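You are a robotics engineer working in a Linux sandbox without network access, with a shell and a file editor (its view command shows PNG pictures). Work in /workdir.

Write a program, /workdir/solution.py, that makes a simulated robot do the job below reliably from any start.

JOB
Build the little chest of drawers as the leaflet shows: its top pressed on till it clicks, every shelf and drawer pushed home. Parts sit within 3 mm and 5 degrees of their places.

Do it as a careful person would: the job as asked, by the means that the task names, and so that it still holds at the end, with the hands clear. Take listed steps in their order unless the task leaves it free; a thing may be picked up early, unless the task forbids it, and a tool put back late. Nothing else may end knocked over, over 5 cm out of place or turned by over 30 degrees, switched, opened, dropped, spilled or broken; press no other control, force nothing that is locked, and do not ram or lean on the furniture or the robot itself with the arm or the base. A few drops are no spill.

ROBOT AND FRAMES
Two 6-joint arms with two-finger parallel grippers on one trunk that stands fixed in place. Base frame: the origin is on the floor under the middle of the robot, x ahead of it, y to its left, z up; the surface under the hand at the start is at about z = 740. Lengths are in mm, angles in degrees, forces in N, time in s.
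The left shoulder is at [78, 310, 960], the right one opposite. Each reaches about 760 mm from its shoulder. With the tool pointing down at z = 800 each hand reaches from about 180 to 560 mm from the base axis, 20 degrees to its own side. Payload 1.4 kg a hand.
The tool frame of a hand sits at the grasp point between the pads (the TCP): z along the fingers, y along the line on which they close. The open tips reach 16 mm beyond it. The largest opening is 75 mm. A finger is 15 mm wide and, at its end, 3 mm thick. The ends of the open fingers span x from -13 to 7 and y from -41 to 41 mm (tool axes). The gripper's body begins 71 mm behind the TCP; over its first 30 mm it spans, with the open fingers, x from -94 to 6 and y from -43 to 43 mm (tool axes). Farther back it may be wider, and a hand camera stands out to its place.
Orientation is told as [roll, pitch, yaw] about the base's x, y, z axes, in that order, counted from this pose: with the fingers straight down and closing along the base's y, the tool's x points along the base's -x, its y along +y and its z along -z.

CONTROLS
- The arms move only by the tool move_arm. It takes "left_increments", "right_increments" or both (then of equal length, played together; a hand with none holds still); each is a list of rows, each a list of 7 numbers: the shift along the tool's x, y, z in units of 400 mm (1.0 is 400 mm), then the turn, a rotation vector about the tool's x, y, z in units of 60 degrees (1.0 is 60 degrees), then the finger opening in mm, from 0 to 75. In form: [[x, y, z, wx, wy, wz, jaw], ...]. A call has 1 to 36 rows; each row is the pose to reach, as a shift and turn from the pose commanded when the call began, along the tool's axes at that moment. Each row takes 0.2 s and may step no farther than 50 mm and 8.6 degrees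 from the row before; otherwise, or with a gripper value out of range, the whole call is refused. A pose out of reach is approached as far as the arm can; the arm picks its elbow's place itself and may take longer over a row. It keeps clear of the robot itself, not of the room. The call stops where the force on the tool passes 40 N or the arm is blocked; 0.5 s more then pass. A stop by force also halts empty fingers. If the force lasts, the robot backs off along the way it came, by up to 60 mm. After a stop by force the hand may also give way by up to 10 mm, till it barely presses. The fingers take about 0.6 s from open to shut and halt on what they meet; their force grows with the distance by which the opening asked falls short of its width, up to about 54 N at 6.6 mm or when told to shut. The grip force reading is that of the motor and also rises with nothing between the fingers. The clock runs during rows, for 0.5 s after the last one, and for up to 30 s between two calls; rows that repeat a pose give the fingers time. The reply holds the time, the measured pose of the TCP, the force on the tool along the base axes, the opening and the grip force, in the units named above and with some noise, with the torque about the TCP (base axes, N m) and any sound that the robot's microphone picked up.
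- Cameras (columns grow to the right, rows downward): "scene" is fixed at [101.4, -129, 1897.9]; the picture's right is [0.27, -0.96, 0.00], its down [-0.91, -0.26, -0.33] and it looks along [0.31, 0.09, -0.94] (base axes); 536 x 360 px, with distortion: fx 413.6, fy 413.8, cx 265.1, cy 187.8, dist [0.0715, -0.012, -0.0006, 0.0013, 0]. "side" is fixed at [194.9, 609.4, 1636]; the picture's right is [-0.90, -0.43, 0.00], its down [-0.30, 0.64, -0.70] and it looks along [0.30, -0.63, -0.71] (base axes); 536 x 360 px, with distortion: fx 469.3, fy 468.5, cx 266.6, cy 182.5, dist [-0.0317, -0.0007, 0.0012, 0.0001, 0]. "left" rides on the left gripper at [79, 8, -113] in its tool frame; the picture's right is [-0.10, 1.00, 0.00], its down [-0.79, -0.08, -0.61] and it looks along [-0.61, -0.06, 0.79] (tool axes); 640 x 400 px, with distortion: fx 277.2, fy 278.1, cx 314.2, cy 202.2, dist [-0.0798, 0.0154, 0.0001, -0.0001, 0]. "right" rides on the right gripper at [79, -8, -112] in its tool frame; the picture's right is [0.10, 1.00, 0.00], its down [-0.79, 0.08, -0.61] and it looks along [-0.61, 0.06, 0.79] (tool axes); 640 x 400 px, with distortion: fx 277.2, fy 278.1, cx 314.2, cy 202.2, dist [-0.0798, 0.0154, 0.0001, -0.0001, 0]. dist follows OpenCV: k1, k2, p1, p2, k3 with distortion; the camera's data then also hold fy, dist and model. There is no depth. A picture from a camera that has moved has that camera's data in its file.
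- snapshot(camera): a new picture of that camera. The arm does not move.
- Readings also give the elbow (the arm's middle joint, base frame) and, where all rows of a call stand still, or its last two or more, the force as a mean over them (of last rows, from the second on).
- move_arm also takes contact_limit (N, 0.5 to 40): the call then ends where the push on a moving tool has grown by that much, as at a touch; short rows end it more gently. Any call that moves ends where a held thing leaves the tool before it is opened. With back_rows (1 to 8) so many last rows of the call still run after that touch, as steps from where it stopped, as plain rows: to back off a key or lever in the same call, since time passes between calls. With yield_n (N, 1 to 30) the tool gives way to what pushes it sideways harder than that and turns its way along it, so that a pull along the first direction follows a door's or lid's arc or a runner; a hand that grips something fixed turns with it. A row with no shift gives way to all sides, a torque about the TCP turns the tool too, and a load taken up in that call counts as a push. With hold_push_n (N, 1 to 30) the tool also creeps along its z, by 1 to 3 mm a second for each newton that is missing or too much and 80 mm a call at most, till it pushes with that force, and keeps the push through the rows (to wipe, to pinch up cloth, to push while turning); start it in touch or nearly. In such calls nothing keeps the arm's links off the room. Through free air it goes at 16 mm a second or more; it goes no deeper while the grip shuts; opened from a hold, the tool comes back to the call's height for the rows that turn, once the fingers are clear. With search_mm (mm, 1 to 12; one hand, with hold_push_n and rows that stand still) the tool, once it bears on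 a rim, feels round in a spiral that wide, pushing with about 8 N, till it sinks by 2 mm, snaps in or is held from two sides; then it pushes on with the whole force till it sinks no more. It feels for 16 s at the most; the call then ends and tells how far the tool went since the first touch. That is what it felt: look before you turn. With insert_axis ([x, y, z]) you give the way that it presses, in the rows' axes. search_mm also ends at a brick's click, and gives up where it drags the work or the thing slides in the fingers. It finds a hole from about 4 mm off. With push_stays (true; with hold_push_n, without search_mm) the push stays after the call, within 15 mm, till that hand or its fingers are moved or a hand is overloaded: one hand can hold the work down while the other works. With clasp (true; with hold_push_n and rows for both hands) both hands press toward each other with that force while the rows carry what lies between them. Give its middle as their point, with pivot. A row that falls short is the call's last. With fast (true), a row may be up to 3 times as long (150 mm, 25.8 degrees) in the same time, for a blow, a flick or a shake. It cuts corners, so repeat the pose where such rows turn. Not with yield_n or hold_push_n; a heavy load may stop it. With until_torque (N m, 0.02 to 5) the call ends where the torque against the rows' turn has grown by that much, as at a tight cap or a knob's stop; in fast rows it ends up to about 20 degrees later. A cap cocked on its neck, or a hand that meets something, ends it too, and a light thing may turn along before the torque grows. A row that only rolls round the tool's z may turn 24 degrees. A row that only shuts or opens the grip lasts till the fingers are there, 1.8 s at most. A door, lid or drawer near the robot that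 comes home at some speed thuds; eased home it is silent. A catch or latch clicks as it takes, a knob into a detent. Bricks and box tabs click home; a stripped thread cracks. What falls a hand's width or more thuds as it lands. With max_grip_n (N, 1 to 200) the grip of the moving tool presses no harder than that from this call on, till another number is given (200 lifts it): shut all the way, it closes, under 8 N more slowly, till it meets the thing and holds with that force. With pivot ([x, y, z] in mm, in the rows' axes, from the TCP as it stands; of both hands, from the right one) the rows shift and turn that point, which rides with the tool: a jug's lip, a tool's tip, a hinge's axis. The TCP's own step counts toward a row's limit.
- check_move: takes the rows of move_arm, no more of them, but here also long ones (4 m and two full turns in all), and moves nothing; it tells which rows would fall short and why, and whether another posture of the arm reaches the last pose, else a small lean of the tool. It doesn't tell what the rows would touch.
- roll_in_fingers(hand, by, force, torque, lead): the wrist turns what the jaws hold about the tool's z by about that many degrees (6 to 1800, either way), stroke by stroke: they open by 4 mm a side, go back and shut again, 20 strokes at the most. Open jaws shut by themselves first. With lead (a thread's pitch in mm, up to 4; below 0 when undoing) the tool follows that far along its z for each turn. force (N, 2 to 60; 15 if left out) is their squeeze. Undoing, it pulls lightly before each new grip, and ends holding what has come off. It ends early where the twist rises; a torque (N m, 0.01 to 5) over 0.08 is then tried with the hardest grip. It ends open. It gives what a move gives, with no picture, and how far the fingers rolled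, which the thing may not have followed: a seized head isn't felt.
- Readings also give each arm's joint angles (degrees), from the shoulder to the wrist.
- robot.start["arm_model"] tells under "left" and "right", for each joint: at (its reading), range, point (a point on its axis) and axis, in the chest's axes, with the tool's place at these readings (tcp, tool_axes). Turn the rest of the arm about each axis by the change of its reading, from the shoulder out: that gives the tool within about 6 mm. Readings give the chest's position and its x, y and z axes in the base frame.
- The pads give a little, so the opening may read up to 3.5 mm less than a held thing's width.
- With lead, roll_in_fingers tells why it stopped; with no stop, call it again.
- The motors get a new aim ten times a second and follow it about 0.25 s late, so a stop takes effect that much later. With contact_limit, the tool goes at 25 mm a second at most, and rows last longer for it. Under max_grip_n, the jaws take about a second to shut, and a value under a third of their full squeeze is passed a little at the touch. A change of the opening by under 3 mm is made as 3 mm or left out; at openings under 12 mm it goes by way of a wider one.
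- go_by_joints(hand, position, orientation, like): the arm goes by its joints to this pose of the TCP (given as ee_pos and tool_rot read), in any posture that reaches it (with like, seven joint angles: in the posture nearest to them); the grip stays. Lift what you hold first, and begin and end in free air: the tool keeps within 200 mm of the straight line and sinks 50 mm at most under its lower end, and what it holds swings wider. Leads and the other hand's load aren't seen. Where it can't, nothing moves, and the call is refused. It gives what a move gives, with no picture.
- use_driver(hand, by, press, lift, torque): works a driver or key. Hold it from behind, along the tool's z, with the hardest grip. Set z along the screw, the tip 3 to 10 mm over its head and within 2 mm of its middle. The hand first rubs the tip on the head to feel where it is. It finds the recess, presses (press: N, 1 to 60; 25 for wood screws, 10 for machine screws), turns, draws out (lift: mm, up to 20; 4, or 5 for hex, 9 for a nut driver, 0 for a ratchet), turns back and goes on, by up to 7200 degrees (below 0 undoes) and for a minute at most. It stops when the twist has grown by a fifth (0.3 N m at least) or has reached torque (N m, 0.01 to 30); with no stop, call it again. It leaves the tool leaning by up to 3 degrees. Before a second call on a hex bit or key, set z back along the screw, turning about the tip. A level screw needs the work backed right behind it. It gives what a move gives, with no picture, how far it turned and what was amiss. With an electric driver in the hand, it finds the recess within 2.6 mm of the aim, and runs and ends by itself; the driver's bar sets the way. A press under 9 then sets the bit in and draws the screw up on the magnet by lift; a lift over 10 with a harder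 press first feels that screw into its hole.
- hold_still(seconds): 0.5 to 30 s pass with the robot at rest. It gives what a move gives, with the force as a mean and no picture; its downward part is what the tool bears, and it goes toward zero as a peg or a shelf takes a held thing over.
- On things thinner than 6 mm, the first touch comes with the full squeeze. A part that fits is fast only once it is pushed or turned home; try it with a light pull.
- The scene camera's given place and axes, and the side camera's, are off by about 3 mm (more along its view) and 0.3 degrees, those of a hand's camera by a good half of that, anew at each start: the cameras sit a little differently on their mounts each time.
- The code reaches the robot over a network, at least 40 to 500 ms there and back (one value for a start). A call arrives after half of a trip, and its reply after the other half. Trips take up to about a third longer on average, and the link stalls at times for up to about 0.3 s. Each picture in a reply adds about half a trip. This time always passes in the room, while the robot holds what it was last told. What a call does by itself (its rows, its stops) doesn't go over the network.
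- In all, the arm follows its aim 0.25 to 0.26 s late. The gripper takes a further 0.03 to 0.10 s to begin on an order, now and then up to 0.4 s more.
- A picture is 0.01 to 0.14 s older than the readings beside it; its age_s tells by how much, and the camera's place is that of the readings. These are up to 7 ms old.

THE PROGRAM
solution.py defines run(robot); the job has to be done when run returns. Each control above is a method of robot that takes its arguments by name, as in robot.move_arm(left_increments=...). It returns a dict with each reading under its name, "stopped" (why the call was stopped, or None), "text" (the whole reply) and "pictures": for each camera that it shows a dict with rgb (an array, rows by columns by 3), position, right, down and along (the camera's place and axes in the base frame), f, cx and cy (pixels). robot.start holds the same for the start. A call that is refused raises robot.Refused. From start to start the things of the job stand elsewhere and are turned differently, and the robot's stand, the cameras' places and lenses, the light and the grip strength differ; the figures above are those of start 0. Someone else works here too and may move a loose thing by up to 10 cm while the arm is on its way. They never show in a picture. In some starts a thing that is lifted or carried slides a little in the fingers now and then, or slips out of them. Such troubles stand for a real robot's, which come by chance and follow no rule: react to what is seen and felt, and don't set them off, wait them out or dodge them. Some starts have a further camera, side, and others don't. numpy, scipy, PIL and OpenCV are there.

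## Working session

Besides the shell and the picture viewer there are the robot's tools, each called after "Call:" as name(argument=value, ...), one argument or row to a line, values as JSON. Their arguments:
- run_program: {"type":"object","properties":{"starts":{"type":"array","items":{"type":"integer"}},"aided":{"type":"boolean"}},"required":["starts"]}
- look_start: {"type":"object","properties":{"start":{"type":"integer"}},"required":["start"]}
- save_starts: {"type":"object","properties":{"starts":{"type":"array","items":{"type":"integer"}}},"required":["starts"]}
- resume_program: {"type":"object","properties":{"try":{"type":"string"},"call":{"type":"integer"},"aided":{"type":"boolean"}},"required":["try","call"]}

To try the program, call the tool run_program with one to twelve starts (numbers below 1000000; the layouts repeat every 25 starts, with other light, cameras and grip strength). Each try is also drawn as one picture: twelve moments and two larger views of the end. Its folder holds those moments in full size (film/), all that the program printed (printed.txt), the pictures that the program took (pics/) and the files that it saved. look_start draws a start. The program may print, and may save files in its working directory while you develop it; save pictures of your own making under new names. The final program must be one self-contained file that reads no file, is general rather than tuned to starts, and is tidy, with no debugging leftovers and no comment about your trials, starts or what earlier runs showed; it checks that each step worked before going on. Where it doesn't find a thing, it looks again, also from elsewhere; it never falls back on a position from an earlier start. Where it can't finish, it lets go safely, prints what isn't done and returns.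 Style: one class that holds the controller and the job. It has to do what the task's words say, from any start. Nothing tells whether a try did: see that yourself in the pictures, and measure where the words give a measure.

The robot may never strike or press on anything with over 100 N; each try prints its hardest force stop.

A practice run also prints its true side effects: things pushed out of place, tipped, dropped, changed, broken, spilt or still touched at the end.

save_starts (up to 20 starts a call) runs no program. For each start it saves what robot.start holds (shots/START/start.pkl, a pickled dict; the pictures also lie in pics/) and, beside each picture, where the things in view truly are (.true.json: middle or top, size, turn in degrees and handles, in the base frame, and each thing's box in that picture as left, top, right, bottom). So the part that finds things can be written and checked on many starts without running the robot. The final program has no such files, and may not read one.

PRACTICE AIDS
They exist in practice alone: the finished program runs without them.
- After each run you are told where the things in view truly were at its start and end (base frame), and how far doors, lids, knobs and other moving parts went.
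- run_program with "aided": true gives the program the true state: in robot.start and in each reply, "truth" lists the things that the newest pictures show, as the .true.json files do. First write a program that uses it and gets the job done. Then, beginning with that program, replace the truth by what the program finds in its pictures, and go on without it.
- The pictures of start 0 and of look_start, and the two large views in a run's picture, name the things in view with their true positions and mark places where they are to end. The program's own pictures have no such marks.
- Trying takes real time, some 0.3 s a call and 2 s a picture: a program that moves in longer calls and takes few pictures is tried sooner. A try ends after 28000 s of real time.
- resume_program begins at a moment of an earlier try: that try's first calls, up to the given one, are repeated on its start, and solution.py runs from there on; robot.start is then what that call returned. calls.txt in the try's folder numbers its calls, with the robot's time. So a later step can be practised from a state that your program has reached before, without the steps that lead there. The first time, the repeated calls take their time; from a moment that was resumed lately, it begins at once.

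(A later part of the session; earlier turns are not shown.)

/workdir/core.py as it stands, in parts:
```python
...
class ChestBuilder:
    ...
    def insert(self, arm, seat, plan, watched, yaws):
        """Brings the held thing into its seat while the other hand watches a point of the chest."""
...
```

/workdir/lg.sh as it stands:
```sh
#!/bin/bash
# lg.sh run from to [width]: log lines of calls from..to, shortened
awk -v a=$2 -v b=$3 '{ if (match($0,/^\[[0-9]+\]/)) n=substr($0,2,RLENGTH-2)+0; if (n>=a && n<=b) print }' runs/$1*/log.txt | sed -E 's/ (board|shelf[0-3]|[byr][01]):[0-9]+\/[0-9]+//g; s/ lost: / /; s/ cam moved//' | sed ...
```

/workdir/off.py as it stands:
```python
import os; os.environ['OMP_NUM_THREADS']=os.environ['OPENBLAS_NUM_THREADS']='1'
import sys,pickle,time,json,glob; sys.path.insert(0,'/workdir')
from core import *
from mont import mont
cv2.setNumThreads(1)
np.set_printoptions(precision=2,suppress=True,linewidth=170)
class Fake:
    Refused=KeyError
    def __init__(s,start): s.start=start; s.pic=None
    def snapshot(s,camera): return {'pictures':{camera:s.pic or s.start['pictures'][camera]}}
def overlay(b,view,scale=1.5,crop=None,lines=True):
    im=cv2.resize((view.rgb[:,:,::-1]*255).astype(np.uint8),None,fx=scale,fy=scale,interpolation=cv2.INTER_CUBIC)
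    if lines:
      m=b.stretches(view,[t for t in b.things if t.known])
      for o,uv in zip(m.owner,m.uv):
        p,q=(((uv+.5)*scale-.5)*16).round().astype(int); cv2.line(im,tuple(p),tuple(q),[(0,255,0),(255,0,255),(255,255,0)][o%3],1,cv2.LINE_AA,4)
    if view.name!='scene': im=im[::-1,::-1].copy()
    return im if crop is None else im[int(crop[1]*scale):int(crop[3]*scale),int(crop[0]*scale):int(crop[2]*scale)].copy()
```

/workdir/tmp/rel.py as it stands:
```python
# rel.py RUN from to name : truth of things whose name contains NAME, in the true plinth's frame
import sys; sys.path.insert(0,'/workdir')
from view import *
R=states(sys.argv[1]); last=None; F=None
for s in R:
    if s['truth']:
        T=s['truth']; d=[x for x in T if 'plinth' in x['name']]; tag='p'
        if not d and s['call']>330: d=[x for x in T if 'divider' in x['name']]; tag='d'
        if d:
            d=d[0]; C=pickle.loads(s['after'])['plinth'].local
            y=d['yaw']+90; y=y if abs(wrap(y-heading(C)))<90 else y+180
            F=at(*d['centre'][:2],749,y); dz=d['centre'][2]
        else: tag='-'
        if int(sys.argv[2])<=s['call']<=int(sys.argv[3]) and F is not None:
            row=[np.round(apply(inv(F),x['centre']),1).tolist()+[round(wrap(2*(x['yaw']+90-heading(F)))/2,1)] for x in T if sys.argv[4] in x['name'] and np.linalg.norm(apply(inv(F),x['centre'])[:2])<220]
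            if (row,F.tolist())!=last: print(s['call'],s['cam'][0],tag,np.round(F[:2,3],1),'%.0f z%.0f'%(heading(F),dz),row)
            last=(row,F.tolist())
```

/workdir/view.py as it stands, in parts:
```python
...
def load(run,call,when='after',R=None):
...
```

```bash
cd /workdir && ./lg.sh 021_start27 283 320 130 | grep  "touch\|TRIAL\|FEDON\|offset.*\]\]"; python tmp/rel.py 021_start27 283 416 'shelf' | sed 's/np.float64//g' | cut -c1-150 | head -50; grep -h "TRIAL S\|FEDON shelf\|PUSHED shelf" runs/021*/log.txt | cut -c1-110
```

```text
[284] FEDON shelf3 True [-88.9, -0.5, -0.2]
[289]   offset shelf3 [[-89.0, -0.5, 0.5]]
[293]   touch -75.8 [-75.8, 1.8, 2.3] seen -88.8
[294]   touch -76.2 [-76.2, 2.0, 2.4] seen -77.4
[296]   touch -66.3 [-65.8, 1.4, 3.4] seen -77.4
[297]   touch -74.3 [-73.9, 1.6, 3.4] seen -69.2
[299]   touch -63.4 [-63.4, -0.5, 2.4] seen -69.2
[300]   touch -73.3 [-73.3, 0.0, 2.4] seen -65.8
[302]   touch -62.3 [-62.3, -0.2, 2.4] seen -65.8
[303]   touch -72.5 [-72.6, -0.3, 2.5] seen -62.7
[305]   touch -63.9 [-64.0, -0.4, 1.1] seen -62.7
[306]   touch -71.8 [-71.9, 0.1, 1.1] seen -63.9
[308]   touch -62.2 [-62.2, -1.1, 1.1] seen -63.9
[309]   touch -70.7 [-70.7, -0.7, 1.1] seen -62.3
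[311]   touch -59.7 [-58.8, -1.4, 3.6] seen -62.3
[312]   touch -69.4 [-69.0, -1.5, 3.5] seen -59.7
[314]   touch -58.7 [-56.9, -1.1, 4.7] seen -59.7
[315]   touch -68.9 [-67.2, -0.6, 4.7] seen -59.0
[317]   touch -54.9 [-52.2, -2.9, 7.7] seen -59.0
[318]   touch -55.5 [-52.9, -2.9, 7.7] seen -56.1
[320]   touch -41.9 [-38.4, -2.4, 9.1] seen -56.1
283 l - [ 529. -127.] -49 z761 [[-218.0, -14.5, 12.0, (49.0)], [-89.1, -33.9, 66.0, (0.0)]]
288 l - [ 529. -127.] -49 z761 [[-218.0, -14.5, 12.0, (49.0)], [-89.1, -33.9, 65.0, (0.0)]]
294 r - [ 529. -127.] -49 z761 [[-218.0, -14.5, 12.0, (49.0)], [-77.7, -34.5, 66.0, (1.0)]]
297 r - [ 529. -127.] -49 z761 [[-218.0, -14.5, 12.0, (49.0)], [-69.2, -33.9, 66.0, (1.0)]]
300 r - [ 529. -127.] -49 z761 [[-218.0, -14.5, 12.0, (49.0)], [-57.9, -33.1, 66.0, (1.0)]]
303 r - [ 529. -127.] -49 z761 [[-218.0, -14.5, 12.0, (49.0)], [-47.3, -33.1, 66.0, (2.0)]]
306 r - [ 529. -127.] -49 z761 [[-218.0, -14.5, 12.0, (49.0)], [-37.4, -32.4, 66.0, (3.0)]]
309 r - [ 529. -127.] -49 z761 [[-218.0, -14.5, 12.0, (49.0)], [-28.2, -32.5, 66.0, (4.0)]]
312 r - [ 529. -127.] -49 z761 [[-218.0, -14.5, 12.0, (49.0)], [-17.7, -31.0, 66.0, (5.0)]]
315 r - [ 529. -127.] -49 z761 [[-218.0, -14.5, 12.0, (49.0)], [-5.6, -30.9, 66.0, (7.0)]]
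318 r - [ 529. -127.] -49 z761 [[-218.0, -14.5, 12.0, (49.0)], [9.1, -29.1, 66.0, (8.0)]]
321 r - [ 529. -127.] -49 z761 [[-218.0, -14.5, 12.0, (49.0)], [22.5, -27.5, 66.0, (8.0)]]
324 r - [ 529. -127.] -49 z761 [[-218.0, -14.5, 12.0, (49.0)], [36.5, -25.1, 66.0, (8.0)]]
327 r - [ 529. -127.] -49 z761 [[-218.0, -14.5, 12.0, (49.0)], [49.8, -23.5, 66.0, (8.0)]]
330 r - [ 529. -127.] -49 z761 [[-218.0, -14.5, 12.0, (49.0)], [61.8, -21.9, 66.0, (8.0)]]
334 r d [ 578. -165.] -40 z835 [[0.6, -33.4, 66.0, (0.0)]]
347 l d [ 578. -165.] -40 z835 [[-148.0, 36.4, 69.0, (-10.0)], [0.6, -33.4, 66.0, (0.0)]]
351 l d [ 578. -165.] -40 z835 [[-126.6, 37.3, 67.0, (-11.0)], [0.6, -33.4, 66.0, (0.0)]]
355 l d [ 578. -165.] -40 z835 [[-128.9, 35.4, 63.0, (-11.0)], [0.6, -33.4, 66.0, (0.0)]]
359 l d [ 578. -165.] -40 z835 [[-127.0, 40.9, 64.0, (-15.0)], [0.6, -33.4, 66.0, (0.0)]]
360 r d [ 578. -165.] -40 z835 [[-126.4, 40.2, 65.0, (-15.0)], [0.6, -33.4, 66.0, (0.0)]]
362 l d [ 578. -165.] -40 z835 [[-126.5, 38.8, 65.0, (-15.0)], [0.6, -33.4, 66.0, (0.0)]]
365 l d [ 578. -165.] -40 z835 [[-125.0, 40.0, 66.0, (-14.0)], [0.6, -33.4, 66.0, (0.0)]]
369 l d [ 577. -165.] -40 z835 [[-96.8, 37.6, 65.0, (-5.0)], [1.4, -32.8, 66.0, (0.0)]]
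372 l d [ 579. -166.] -40 z835 [[-78.1, 32.4, 67.0, (-1.0)], [-0.0, -32.6, 66.0, (0.0)]]
377 l d [ 579. -166.] -40 z835 [[-78.7, 33.2, 66.0, (0.0)], [-0.0, -32.6, 66.0, (0.0)]]
383 r d [ 583. -170.] -41 z835 [[-76.5, 31.6, 66.0, (0.0)], [1.2, -33.4, 66.0, (0.0)]]
386 r d [ 590. -178.] -42 z835 [[-75.5, 33.0, 66.0, (0.0)], [1.1, -32.6, 66.0, (0.0)]]
390 r d [ 595. -182.] -43 z835 [[-74.6, 31.6, 66.0, (1.0)], [1.0, -33.3, 66.0, (0.0)]]
393 r d [ 599. -186.] -43 z835 [[-73.1, 33.0, 66.0, (0.0)], [0.3, -32.6, 66.0, (0.0)]]
396 r d [ 599. -186.] -43 z835 [[-59.0, 33.9, 66.0, (-1.0)], [0.3, -32.6, 66.0, (0.0)]]
399 r d [ 599. -186.] -43 z835 [[-46.2, 33.5, 66.0, (-1.0)], [0.3, -32.6, 66.0, (0.0)]]
402 r d [ 599. -186.] -43 z835 [[-32.8, 33.7, 66.0, (-1.0)], [0.3, -32.6, 66.0, (0.0)]]
405 r p [ 599. -186.] -43 z761 [[-20.1, 33.2, 66.0, (-1.0)], [0.3, -32.6, 66.0, (0.0)]]
409 r p [ 599. -186.] -43 z761 [[-7.3, 32.8, 66.0, (-1.0)], [0.3, -32.6, 66.0, (0.0)]]
413 r p [ 599. -186.] -43 z761 [[1.9, 33.2, 66.0, (-1.0)], [0.3, -32.6, 66.0, (0.0)]]
[281] TRIAL S 0 1 7 [0.0, 0.0, 0.0] [1.1, 0.1, 0.0] [-0.4, -0.3, -0.1]
[284] FEDON shelf3 True [-88.9, -0.5, -0.2]
[337] PUSHED shelf3 48 [0.1, 0.1, -0.1] chest moved 61.9 8.2
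[370] TRIAL S 0 1 21 [0.0, 0.0, 0.0] [1.8, -0.2, 0.1] [-0.5, -1.1, -4.3]
[373] FEDON shelf2 True [-76.4, -0.2, -0.6]
[416] PUSHED shelf2 38 [-0.5, 0.0, 0.3] chest moved 29.2 3.6
[286] TRIAL S 0 1 10 [0.0, 0.0, 0.0] [-1.4, 0.3, 0.2] [-0.2, 0.1, 0.3]
[289] FEDON shelf1 False [-75.9, 1.5, -3.5]
[304] TRIAL S 0 1 14 [0.0, 0.0, 0.0] [-0.2, 0.2, 0.8] [-0.1, -0.6, 0.2]
[307] FEDON shelf1 True [-61.9, 0.8, -8.5]
[344] TRIAL S 0 1 15 [0.0, 0.0, 0.0] [-2.1, 0.1, 0.6] [-0.1, 0.7, 0.0]
[347] FEDON shelf1 True [-56.9, 0.4, 0.8]
[373] PUSHED shelf1 21 [-3.7, 0.0, -0.2] chest moved 0.6 0.1
[385] PUSHED shelf1 8 [-4.0, 0.0, -0.3] chest moved 0.1 0.0
[397] PUSHED shelf1 8 [-3.4, 0.0, -0.3] chest moved 0.1 0.0
[409] PUSHED shelf1 8 [-0.0, 0.0, -0.1] chest moved 0.2 0.0
[449] TRIAL S 0 1 13 [0.0, 0.0, 0.0] [-2.8, -0.7, 0.5] [-0.3, 0.1, 0.1]
[452] FEDON shelf0 True [-67.6, 0.0, 0.0]
[477] PUSHED shelf0 20 [-0.2, -0.0, 0.1] chest moved 0.6 0.2
[514] TRIAL S 0 1 10 [0.0, 0.0, 0.0] [-2.3, -0.2, 1.1] [0.0, -0.1, 0.3]
[517] FEDON shelf2 True [-59.8, -0.6, -17.1]
[399] TRIAL S 0 1 18 [0.0, 0.0, 0.0] [-1.0, -0.0, 0.5] [-0.3, -0.3, -0.1]
[402] FEDON shelf0 True [-65.1, 0.0, -0.0]
[427] PUSHED shelf0 20 [-4.2, 0.0, -0.1] chest moved 0.6 0.2
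[439] PUSHED shelf0 8 [-3.6, 0.0, -0.1] chest moved 0.1 0.1
[452] PUSHED shelf0 9 [-3.3, 0.0, -0.2] chest moved 0.1 0.0
[464] PUSHED shelf0 8 [-3.3, 0.0, -0.2] chest moved 0.1 0.0
[476] PUSHED shelf0 8 [-3.5, 0.0, -0.2] chest moved 0.1 0.0
[488] PUSHED shelf0 8 [-3.4, -0.0, -0.2] chest moved 0.0 0.1
[297] TRIAL S 0 1 21 [0.0, 0.0, 0.0] [-3.7, -0.3, 0.9] [-0.1, -0.2, 0.1]
[300] FEDON shelf0 True [-68.9, -0.4, 1.0]
[329] PUSHED shelf0 24 [-0.2, 0.0, 0.1] chest moved 8.0 1.1
[379] TRIAL S 0 1 23 [0.0, 0.0, 0.0] [-2.3, 0.8, 0.7] [-0.3, -0.6, -0.1]
[382] FEDON shelf1 True [-69.1, -0.8, 0.1]
[409] PUSHED shelf1 22 [-0.0, 0.0, -0.1] chest moved 0.3 0.1
[460] TRIAL S 0 1 22 [0.0, 0.0, 0.0] [0.1, -0.8, 0.6] [-0.1, -0.1, 0.2]
[463] FEDON shelf2 True [-53.8, -0.1, -0.4]
[487] PUSHED shelf2 19 [1.3, 0.0, 0.0] chest moved 0.2 0.1
[521] TRIAL S 0 1 7 [0.0, 0.0, 0.0] [-0.9, -0.7, 0.0] [-0.1, 0.0, -0.0]
[524] FEDON shelf3 True [-55.7, -0.5, 0.7]
[548] PUSHED shelf3 19 [0.2, -0.0, -0.1] chest moved 0.5 0.1
```

```bash
cd /workdir && for r in 35 32 33; do echo == $r; grep -h "  touch\|PUSHED" runs/021_start$r/log.txt | awk '/PUSHED/{print s, "|", $3; s=""; next} {n++; if(n%2==0){gsub(/[\[\],]/,""); s=s" "$3"/"$6}}' | cut -c1-170 | head -10; done
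```

```text
== 35
 -64.9/3.0 -51.1/5.8 -35.9/6.4 -21.3/3.7 -5.4/7.0 2.3/5.9 | shelf0
 -55.1/2.5 -41.2/3.1 -25.0/2.3 -9.9/2.6 2.5/6.0 | shelf1
 -38.6/4.8 -24.9/7.0 -9.8/2.6 5.0/-1.0 | shelf2
 -41.8/4.0 -27.2/6.4 -12.4/5.6 5.3/-1.0 | shelf3
 -42.8/1.4 -28.3/2.6 -13.0/2.6 2.7/2.0 2.9/-3.6 | b0
 -34.1/2.5 -19.7/3.7 -4.5/3.9 2.8/0.3 | b1
 -45.9/3.3 -32.2/5.1 -18.0/3.3 -3.9/1.3 3.1/-1.1 | y0
 -36.2/1.1 -23.2/2.4 -8.2/1.6 3.4/0.8 | y1
 -35.3/2.8 -20.2/3.0 -5.5/4.0 3.0/-0.8 | r0
 -34.4/2.8 -18.9/1.7 -3.7/4.0 3.3/-0.1 | r1
== 32
 -43.0/3.8 -28.2/2.3 -13.0/7.3 1.7/7.8 2.5/5.1 | shelf1
 3.4/4.0 | shelf1
 3.1/-0.9 | shelf1
 2.7/0.5 | shelf1
 -54.5/5.5 -40.0/5.2 -26.0/4.4 -12.7/6.5 2.0/7.3 | shelf0
== 33
 -50.5/6.8 -36.2/3.4 -21.8/5.3 -7.0/7.9 1.2/7.0 | shelf0
 1.7/4.5 | shelf0
 3.9/-1.6 | shelf0
 3.9/-0.4 | shelf0
 4.1/-0.7 | shelf0
 4.1/-1.2 | shelf0
```

```bash
cd /workdir && cat > tmp/mv.py <<'E'
import pickle, numpy as np, sys
def moves(run):
    f=open('/workdir/runs/%s/moves.pkl'%run,'rb'); out=[]
    while True:
        try: out.append(pickle.load(f))
        except EOFError: return out
if __name__=='__main__':
    last={}
    np.set_printoptions(suppress=True, linewidth=200)
    for m in moves(sys.argv[1]):
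        q=np.degrees(m['q']); h=m['hand']
        if int(sys.argv[2])<=m['call']<=int(sys.argv[3]): print(m['call'],h[0],'step',np.round(q-last.get(h,q),1),'cmd-q',np.round(np.degrees(m['cmd'])-q,2),m['f'])
        last[h]=q
E
python tmp/mv.py 021_start27 296 333; python - <<'E'
import sys; sys.path.insert(0,'/workdir/tmp')
from mv import *
print(np.round(np.degrees([m['q'] for m in moves('021_start27') if m['call']==323][0]),0))
E
```

```text
296 l step [ 0.5  1.2 -4.5  3.5  0.6  0.3] cmd-q [ 0.27  1.67 -1.42 -0.11  0.07  0.24] [-6.5, 6.9, 5.7]
298 l step [ 0.4 -0.2  2.1 -2.4  0.8  0.4] cmd-q [ 0.03 -0.16  0.15  0.06 -0.2   0.01] [-0.3, 1.4, -1.1]
299 l step [ 0.1  1.7 -4.8  3.6 -0.3  0.1] cmd-q [ 0.36  1.38 -1.25  0.21 -0.07  0.37] [-8.6, 7.6, 6.7]
301 l step [ 0.5 -0.5  2.2 -1.8  1.4  0.9] cmd-q [ 0.14  0.02  0.06 -0.37  0.09 -0.11] [-1.1, 0.2, -0.4]
302 l step [ 0.3  1.8 -5.2  3.6  0.4 -0. ] cmd-q [ 0.3   1.62 -1.12 -0.51  0.48 -0.5 ] [-7.3, 8.9, 6.7]
304 l step [ 0.5 -0.1  2.5 -2.6  1.3  0.8] cmd-q [ 0.1  -0.1  -0.16 -0.16  0.04 -0.13] [0.6, 0.2, -2.9]
305 l step [-0.1  1.3 -5.1  4.4 -0.1 -0.1] cmd-q [-0.12  1.85 -1.63 -0.77  0.44 -0.31] [-8.8, 7.8, 5.7]
307 l step [ 0.6 -0.2  2.5 -3.3  1.4  0.7] cmd-q [ 0.1  -0.17 -0.06 -0.01  0.03 -0.08] [0.4, 1.0, -0.5]
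308 l step [ 0.1  1.5 -5.2  4.6 -0.2 -0. ] cmd-q [ 0.05  1.63 -1.35 -0.74  0.12  0.12] [-8.2, 8.6, 6.3]
310 l step [ 0.8 -0.2  2.6 -3.6  2.1  1. ] cmd-q [ 0.08 -0.25 -0.1   0.51  0.08 -0.01] [0.6, 0.0, -1.0]
311 l step [-0.2  1.7 -5.5  4.4 -0.3 -0. ] cmd-q [-0.15  1.4  -1.26  0.29 -0.    0.19] [-6.6, 6.5, 5.4]
313 l step [ 0.7 -0.4  2.4 -1.9  2.1  1.1] cmd-q [ 0.01 -0.11 -0.33  0.18 -0.24 -0.2 ] [-0.2, 1.1, -0.5]
314 l step [-0.3  1.8 -6.3  4.8 -0.7 -0.2] cmd-q [-0.17  1.67 -0.92 -0.8  -0.35 -0.55] [-7.8, 7.7, 4.5]
316 l step [ 1.1  0.   2.9 -3.2  2.7  1.1] cmd-q [ 0.06 -0.36 -0.29  0.4  -0.03  0.03] [-0.3, 0.9, 0.6]
317 l step [-0.1  2.1 -6.6  3.7 -0.3  0.1] cmd-q [-0.34  0.97 -0.59  0.67 -0.4   0.16] [-4.3, 4.8, 2.0]
319 l step [ 0.1 -0.2  2.3 -1.1  0.4  0.1] cmd-q [-0.02 -0.43 -0.12 -0.06  0.17 -0.02] [0.3, 0.1, -0.6]
320 l step [-0.3  2.1 -6.9  3.8 -0.2 -0.3] cmd-q [-0.3   1.02 -0.23 -0.13 -0.03 -0.3 ] [-4.1, 3.9, 1.7]
322 l step [ 0.  -0.1  2.9 -2.1  0.2  0.2] cmd-q [ 0.01 -0.56 -0.13  0.01  0.1  -0.09] [1.4, -1.2, -1.7]
323 l step [-0.3  2.3 -7.   3.5 -0.3 -0.4] cmd-q [-0.22  0.84 -0.43  0.59 -0.29 -0.23] [-4.6, 3.2, 2.2]
325 l step [ 0.1 -0.4  2.6 -1.   0.3  0.2] cmd-q [-0.01 -0.5   0.03 -0.29  0.05 -0.  ] [1.4, -1.5, -2.3]
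326 l step [-0.4  2.4 -7.2  3.6 -0.5 -0. ] cmd-q [-0.14  1.01 -0.28  0.17 -0.17 -0.42] [-4.7, 4.4, 1.9]
328 l step [ 0.2 -0.6  3.3 -1.9  0.2  0. ] cmd-q [ 0.02 -0.37 -0.09 -0.1   0.18 -0.03] [3.1, -3.9, -2.7]
329 l step [-0.2  2.7 -7.4  3.3 -0.2 -0.1] cmd-q [-0.22  1.13 -0.61  1.05 -0.31 -0.48] [-5.0, 4.7, 1.9]
331 l step [ 0.  -0.8  3.1 -1.1  0.2 -0.1] cmd-q [ 0.05 -0.21 -0.01 -0.08  0.04 -0.03] [0.8, -1.8, -0.7]
332 l step [-0.   0.2 -0.1 -0.1 -0.1 -0.1] cmd-q [ 0.17 -0.29  0.1   0.06  0.1   0.07] [-0.3, -0.6, -3.6]
333 l step [-0.2  1.7 -5.3  3.  -0.2  0. ] cmd-q [-0.08  1.33 -0.7   0.67 -0.34  0.04] [-6.9, 6.6, 3.3]
[ 47.  46.  99. -29.  94.   4.]
```

```bash
cd /workdir && ./lg.sh 021_start33 418 440 140; python tmp/rel.py 021_start33 420 428 'shelf' | sed 's/np.float64//g' | cut -c1-150; cat view.py
```

```text
[418] look r  0.1 0.02 plint:37/82 top:68/55 right:60/57 divid:11/69 left:11/87 0.1s
[418]   touch -21.8 [-20.5, 0.8, 5.3] seen -21.8
[419] settle l 1 err [-0.1, -1.0, -0.3] [-0.0, -0.1, -0.1]
[420]   touch -6.9 [-4.3, 0.4, 7.8] seen -21.8
[421] look r  0.0 0.02 plint:36/83 top:68/55 right:60/58 divid:11/77 left:10/86 0.1s
[421]   touch -7.0 [-4.3, 0.4, 7.9] seen -6.9
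[422] settle l 1 err [0.1, 1.4, -1.9] [0.1, 0.2, 0.1]
[423]   touch 1.5 [4.1, -0.2, 7.0] seen -6.9
[424] look r  0.1 0.01 plint:36/83 top:70/57 right:61/58 divid:7/78 left:4/81 0.1s
[424]   touch 1.2 [3.8, -0.1, 7.0] seen 1.5
[426] look l  1.4 0.17 plint:48/59 top:2/42 right:27/57 divid:15/61 left:85/62 back:4/24 0.1s
[427] look r  0.0 0.01 plint:43/83 top:69/50 right:60/59 divid:17/77 left:14/86 0.1s
[427]   support shelf0 0.74
[427]   offset shelf0 [-4.2, 0.0, -0.1]
[427] PUSHED shelf0 20 [-4.2, 0.0, -0.1] chest moved 0.6 0.2
[427] TROUBLE slide a shelf in the shelf is not home
[429] route r 2 [352.2, -158.5, 940.4] 0.1s
[431] look r  0.5 0.12 plint:40/83 top:71/55 right:61/58 divid:11/83 left:12/86 0.1s
[431]   offset shelf0 [-4.1, 0.0, -0.1]
[431] route l 3 [417.2, -58.5, 815.6] 0.1s
[433] look l  1.2 0.12 plint:53/62 top:9/73 right:31/56 divid:23/56 left:94/62 back:3/19 0.1s
[433]   offset shelf0 [-4.1, 0.0, -0.2]
[434] settle l 1 err [0.7, 0.2, 1.3] [0.1, 0.1, 0.1]
[435]   touch 1.6 [2.9, -0.6, 4.5] seen -4.1
[436] look r  0.3 0.02 plint:35/83 top:69/53 right:62/58 divid:8/82 left:6/86 0.1s
[436]   touch 1.7 [3.0, -0.7, 4.5] seen 1.6
[438] look l  1.6 0.08 plint:48/59 top:2/7 right:26/47 divid:14/62 left:84/62 back:4/36 0.1s
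[439] look r  0.2 0.03 plint:42/82 top:69/54 right:61/57 divid:16/84 left:14/89 0.1s
[439]   support shelf0 0.74
[439]   offset shelf0 [-3.6, 0.0, -0.1]
[439] PUSHED shelf0 8 [-3.6, 0.0, -0.1] chest moved 0.1 0.1
[439] TROUBLE slide a shelf in the shelf is not home
421 r d [ 519. -113.] -44 z835 [[-200.8, 2.1, 12.0, (44.0)], [-6.9, -33.1, 66.0, (0.0)]]
424 r p [ 518. -113.] -44 z761 [[-200.1, 2.8, 12.0, (44.0)], [2.3, -32.6, 66.0, (0.0)]]
426 l d [ 519. -113.] -44 z835 [[-200.8, 2.1, 12.0, (44.0)], [1.5, -33.3, 66.0, (0.0)]]
from off import *
from PIL import Image
def states(run):
    f=open(glob.glob(f'runs/{run}*')[0]+'/states.pkl','rb'); R=[]
    while True:
        try: R.append(pickle.load(f))
        except EOFError: return R
def load(run,call,when='after',R=None):
    d=glob.glob(f'runs/{run}*')[0]; R=R or states(run); k=[i for i,s in enumerate(R) if s['call']==call][-1]; s=R[k]
    b=ChestBuilder.__new__(ChestBuilder); b.__dict__.update(pickle.loads(s[when]))
    for t in b.things: t.shape=SHAPES[t.kind]
    fs=[x for x in sorted(glob.glob(f"{d}/pics/*_{s['cam']}.json"),key=lambda x:int(os.path.basename(x).split('_')[0])) if '/000_' not in x]
    same=lambda m:np.allclose(m['position'],s['meta']['position'],atol=1e-3) and np.allclose(m['along'],s['meta']['along'],atol=1e-5) and abs(m.get('age_s',0)-s['meta'].get('age_s',0))<1e-6
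    f=[min((x for x in fs if same(json.load(open(x)))),key=lambda x:abs(int(os.path.basename(x).split('_')[0])-1.15*call))[:-4]+'png']
    pic=dict(s['meta'],rgb=np.array(Image.open(f[0]).convert('RGB')))
    b.robot=Fake(None); b.robot.pic=pic
    return b,make_view(s['cam'],pic),s
if __name__=='__main__':
    # view.py run cols scale call[b|a|n] ...   (b before, a after, n no lines; 'all' draws lost things too)
    run,cols,scale=sys.argv[1],int(sys.argv[2]),float(sys.argv[3]); R=states(run); ims=[]; crop=None; L=[]
    for c in sys.argv[4:]:
        if ',' in c: crop=[int(x) for x in c.split(',')]; continue
        m=c[-1] if c[-1] in 'abn' else 'a'; b,v,s=load(run,int(c.rstrip('abn')),'before' if m=='b' else 'after',R)
        ims.append(overlay(b,v,scale,crop,m!='n')); L.append(c)
    mont(ims,'tmp/a.png',cols,labels=L)
```

```bash
cd /workdir && python view.py 021_start33 2 1.1 426n 426a 427n 427a
```

```text
(no output)
```

View /workdir/tmp/a.png

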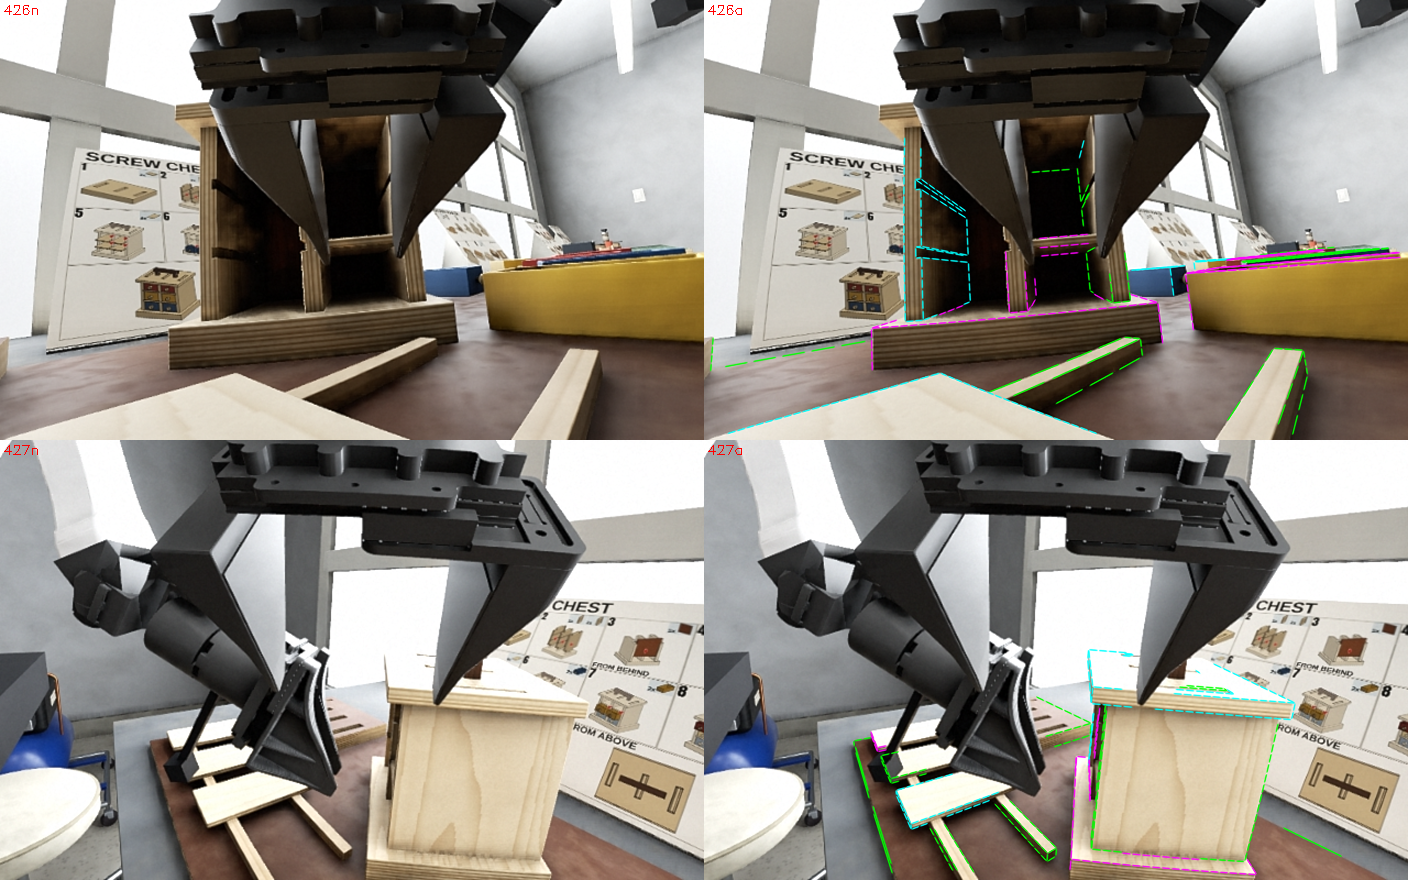

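```bash
cd /workdir && ./lg.sh 021_start32 262 314 130 | grep  "grip\|TRIAL\|FEDON\|support\|jaw\|TROUB"; python tmp/rel.py 021_start32 280 314 'shelf' | sed 's/np.float64//g' | cut -c1-150; ./lg.sh 021_start32 490 526 130 | grep  "grip\|TRIAL\|FEDON\|support\|jaw\|TROUB\|offset";  python tmp/rel.py 021_start32 508 526 'shelf' | sed 's/np.float64//g' | cut -c1-170
```

```text
[263] jaw l 74 73.60 0.00
[265] grip l shelf1 0 15.00 [455.0, 263.1, 770.6] 0.36
[271] jaw l 0 58.90 53.30
[279]   support shelf1 0.65
[282]   support shelf1 0.64
[286]   support shelf1 0.62
[286] TRIAL S 0 1 10 [0.0, 0.0, 0.0] [-1.4, 0.3, 0.2] [-0.2, 0.1, 0.3]
[289]   support shelf1 0.52
[289] FEDON shelf1 False [-75.9, 1.5, -3.5]
[293]   support shelf1 0.60
[297]   support shelf1 0.61
[300]   support shelf1 0.62
[304]   support shelf1 0.68
[304] TRIAL S 0 1 14 [0.0, 0.0, 0.0] [-0.2, 0.2, 0.8] [-0.1, -0.6, 0.2]
[307]   support shelf1 0.53
[307] FEDON shelf1 True [-61.9, 0.8, -8.5]
[309] jaw l 74 73.60 0.10
[312]   support shelf1 0.42
[314]   support shelf1 0.52
[314] TROUBLE slide a shelf in the shelf did not stay in
281 l - [504. -58.] -49 z761 [[-126.0, -32.2, 66.0, (-10.0)]]
285 l - [504. -58.] -49 z761 [[-99.1, -31.7, 66.0, (0.0)]]
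288 l - [504. -58.] -49 z761 [[-65.7, -33.0, 67.0, (0.0)]]
292 l - [504. -58.] -49 z761 [[-117.4, -34.4, 65.0, (-11.0)]]
293 r - [504. -58.] -49 z761 [[-117.4, -34.4, 65.0, (-10.0)]]
296 l - [504. -58.] -49 z761 [[-123.9, -32.8, 67.0, (-10.0)]]
299 l - [504. -58.] -49 z761 [[-124.6, -32.1, 65.0, (-10.0)]]
303 l - [504. -58.] -49 z761 [[-96.1, -34.4, 66.0, (1.0)]]
306 l - [504. -58.] -49 z761 [[-57.8, -34.5, 67.0, (0.0)]]
311 l - [504. -58.] -49 z761 [[-57.8, -34.5, 66.0, (0.0)]]
[491] jaw l 74 73.60 0.10
[493] grip l shelf2 0 15.00 [455.4, 262.7, 770.4] 0.44
[499] jaw l 0 58.90 53.20
[507]   support shelf2 0.57
[507]   offset shelf2 [-1.4, -1.6, 1.3]
[510]   support shelf2 0.60
[510]   offset shelf2 [-1.3, -0.9, -0.9]
[514]   support shelf2 0.62
[514]   offset shelf2 [[-2.3, -0.2, 1.1]]
[514] TRIAL S 0 1 10 [0.0, 0.0, 0.0] [-2.3, -0.2, 1.1] [0.0, -0.1, 0.3]
[517]   support shelf2 0.55
[517]   offset shelf2 [-5.8, -0.6, -17.1]
[517] FEDON shelf2 True [-59.8, -0.6, -17.1]
[519] jaw l 74 73.90 0.10
[522]   support shelf2 0.37
[522]   offset shelf2 [[-59.3, -1.2, -16.6]]
[524]   support shelf2 0.51
[524] TROUBLE slide a shelf in the shelf did not stay in
[526] grip l shelf2 4 -14.84 [450.3, -19.7, 850.8] -40.50
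[526] TROUBLE slide a shelf in the left hand cannot get at the shelf
509 l d [501. -53.] -52 z835 [[-126.5, -31.9, 111.0, (-10.0)], [1.7, 33.0, 66.0, (0.0)], [1.2, -32.6, 66.0, (0.0)]]
513 l d [501. -53.] -52 z835 [[-99.9, -33.6, 113.0, (0.0)], [1.7, 33.0, 66.0, (0.0)], [1.2, -32.6, 66.0, (0.0)]]
516 l d [500. -53.] -52 z835 [[-55.7, -33.9, 113.0, (0.0)], [1.7, 33.0, 66.0, (0.0)], [1.2, -32.6, 66.0, (1.0)]]
521 l d [500. -53.] -52 z835 [[-55.7, -33.9, 112.0, (1.0)], [1.7, 33.0, 66.0, (0.0)], [1.2, -32.6, 66.0, (1.0)]]
```

```bash
cd /workdir && python view.py 021_start32 2 1.1 306a 307a 516a 517a; ./lg.sh 021_start32 305 307 130; grep "^\[30[67]\] look" runs/021_start32/log.txt | grep -o "shelf1:[0-9/]*"
```

```text
[306] look l  0.9 0.10 plint:42/82 top:13/44 right:30/40 divid:25/54 left:39/80 0.2s
[307] look r  0.2 0.03 plint:37/83 top:65/47 right:56/53 divid:12/46 left:13/67 0.1s
[307]   support shelf1 0.53
[307]   offset shelf1 [-4.9, 0.8, -8.5]
[307] FEDON shelf1 True [-61.9, 0.8, -8.5]
shelf1:32/55
shelf1:11/50
```

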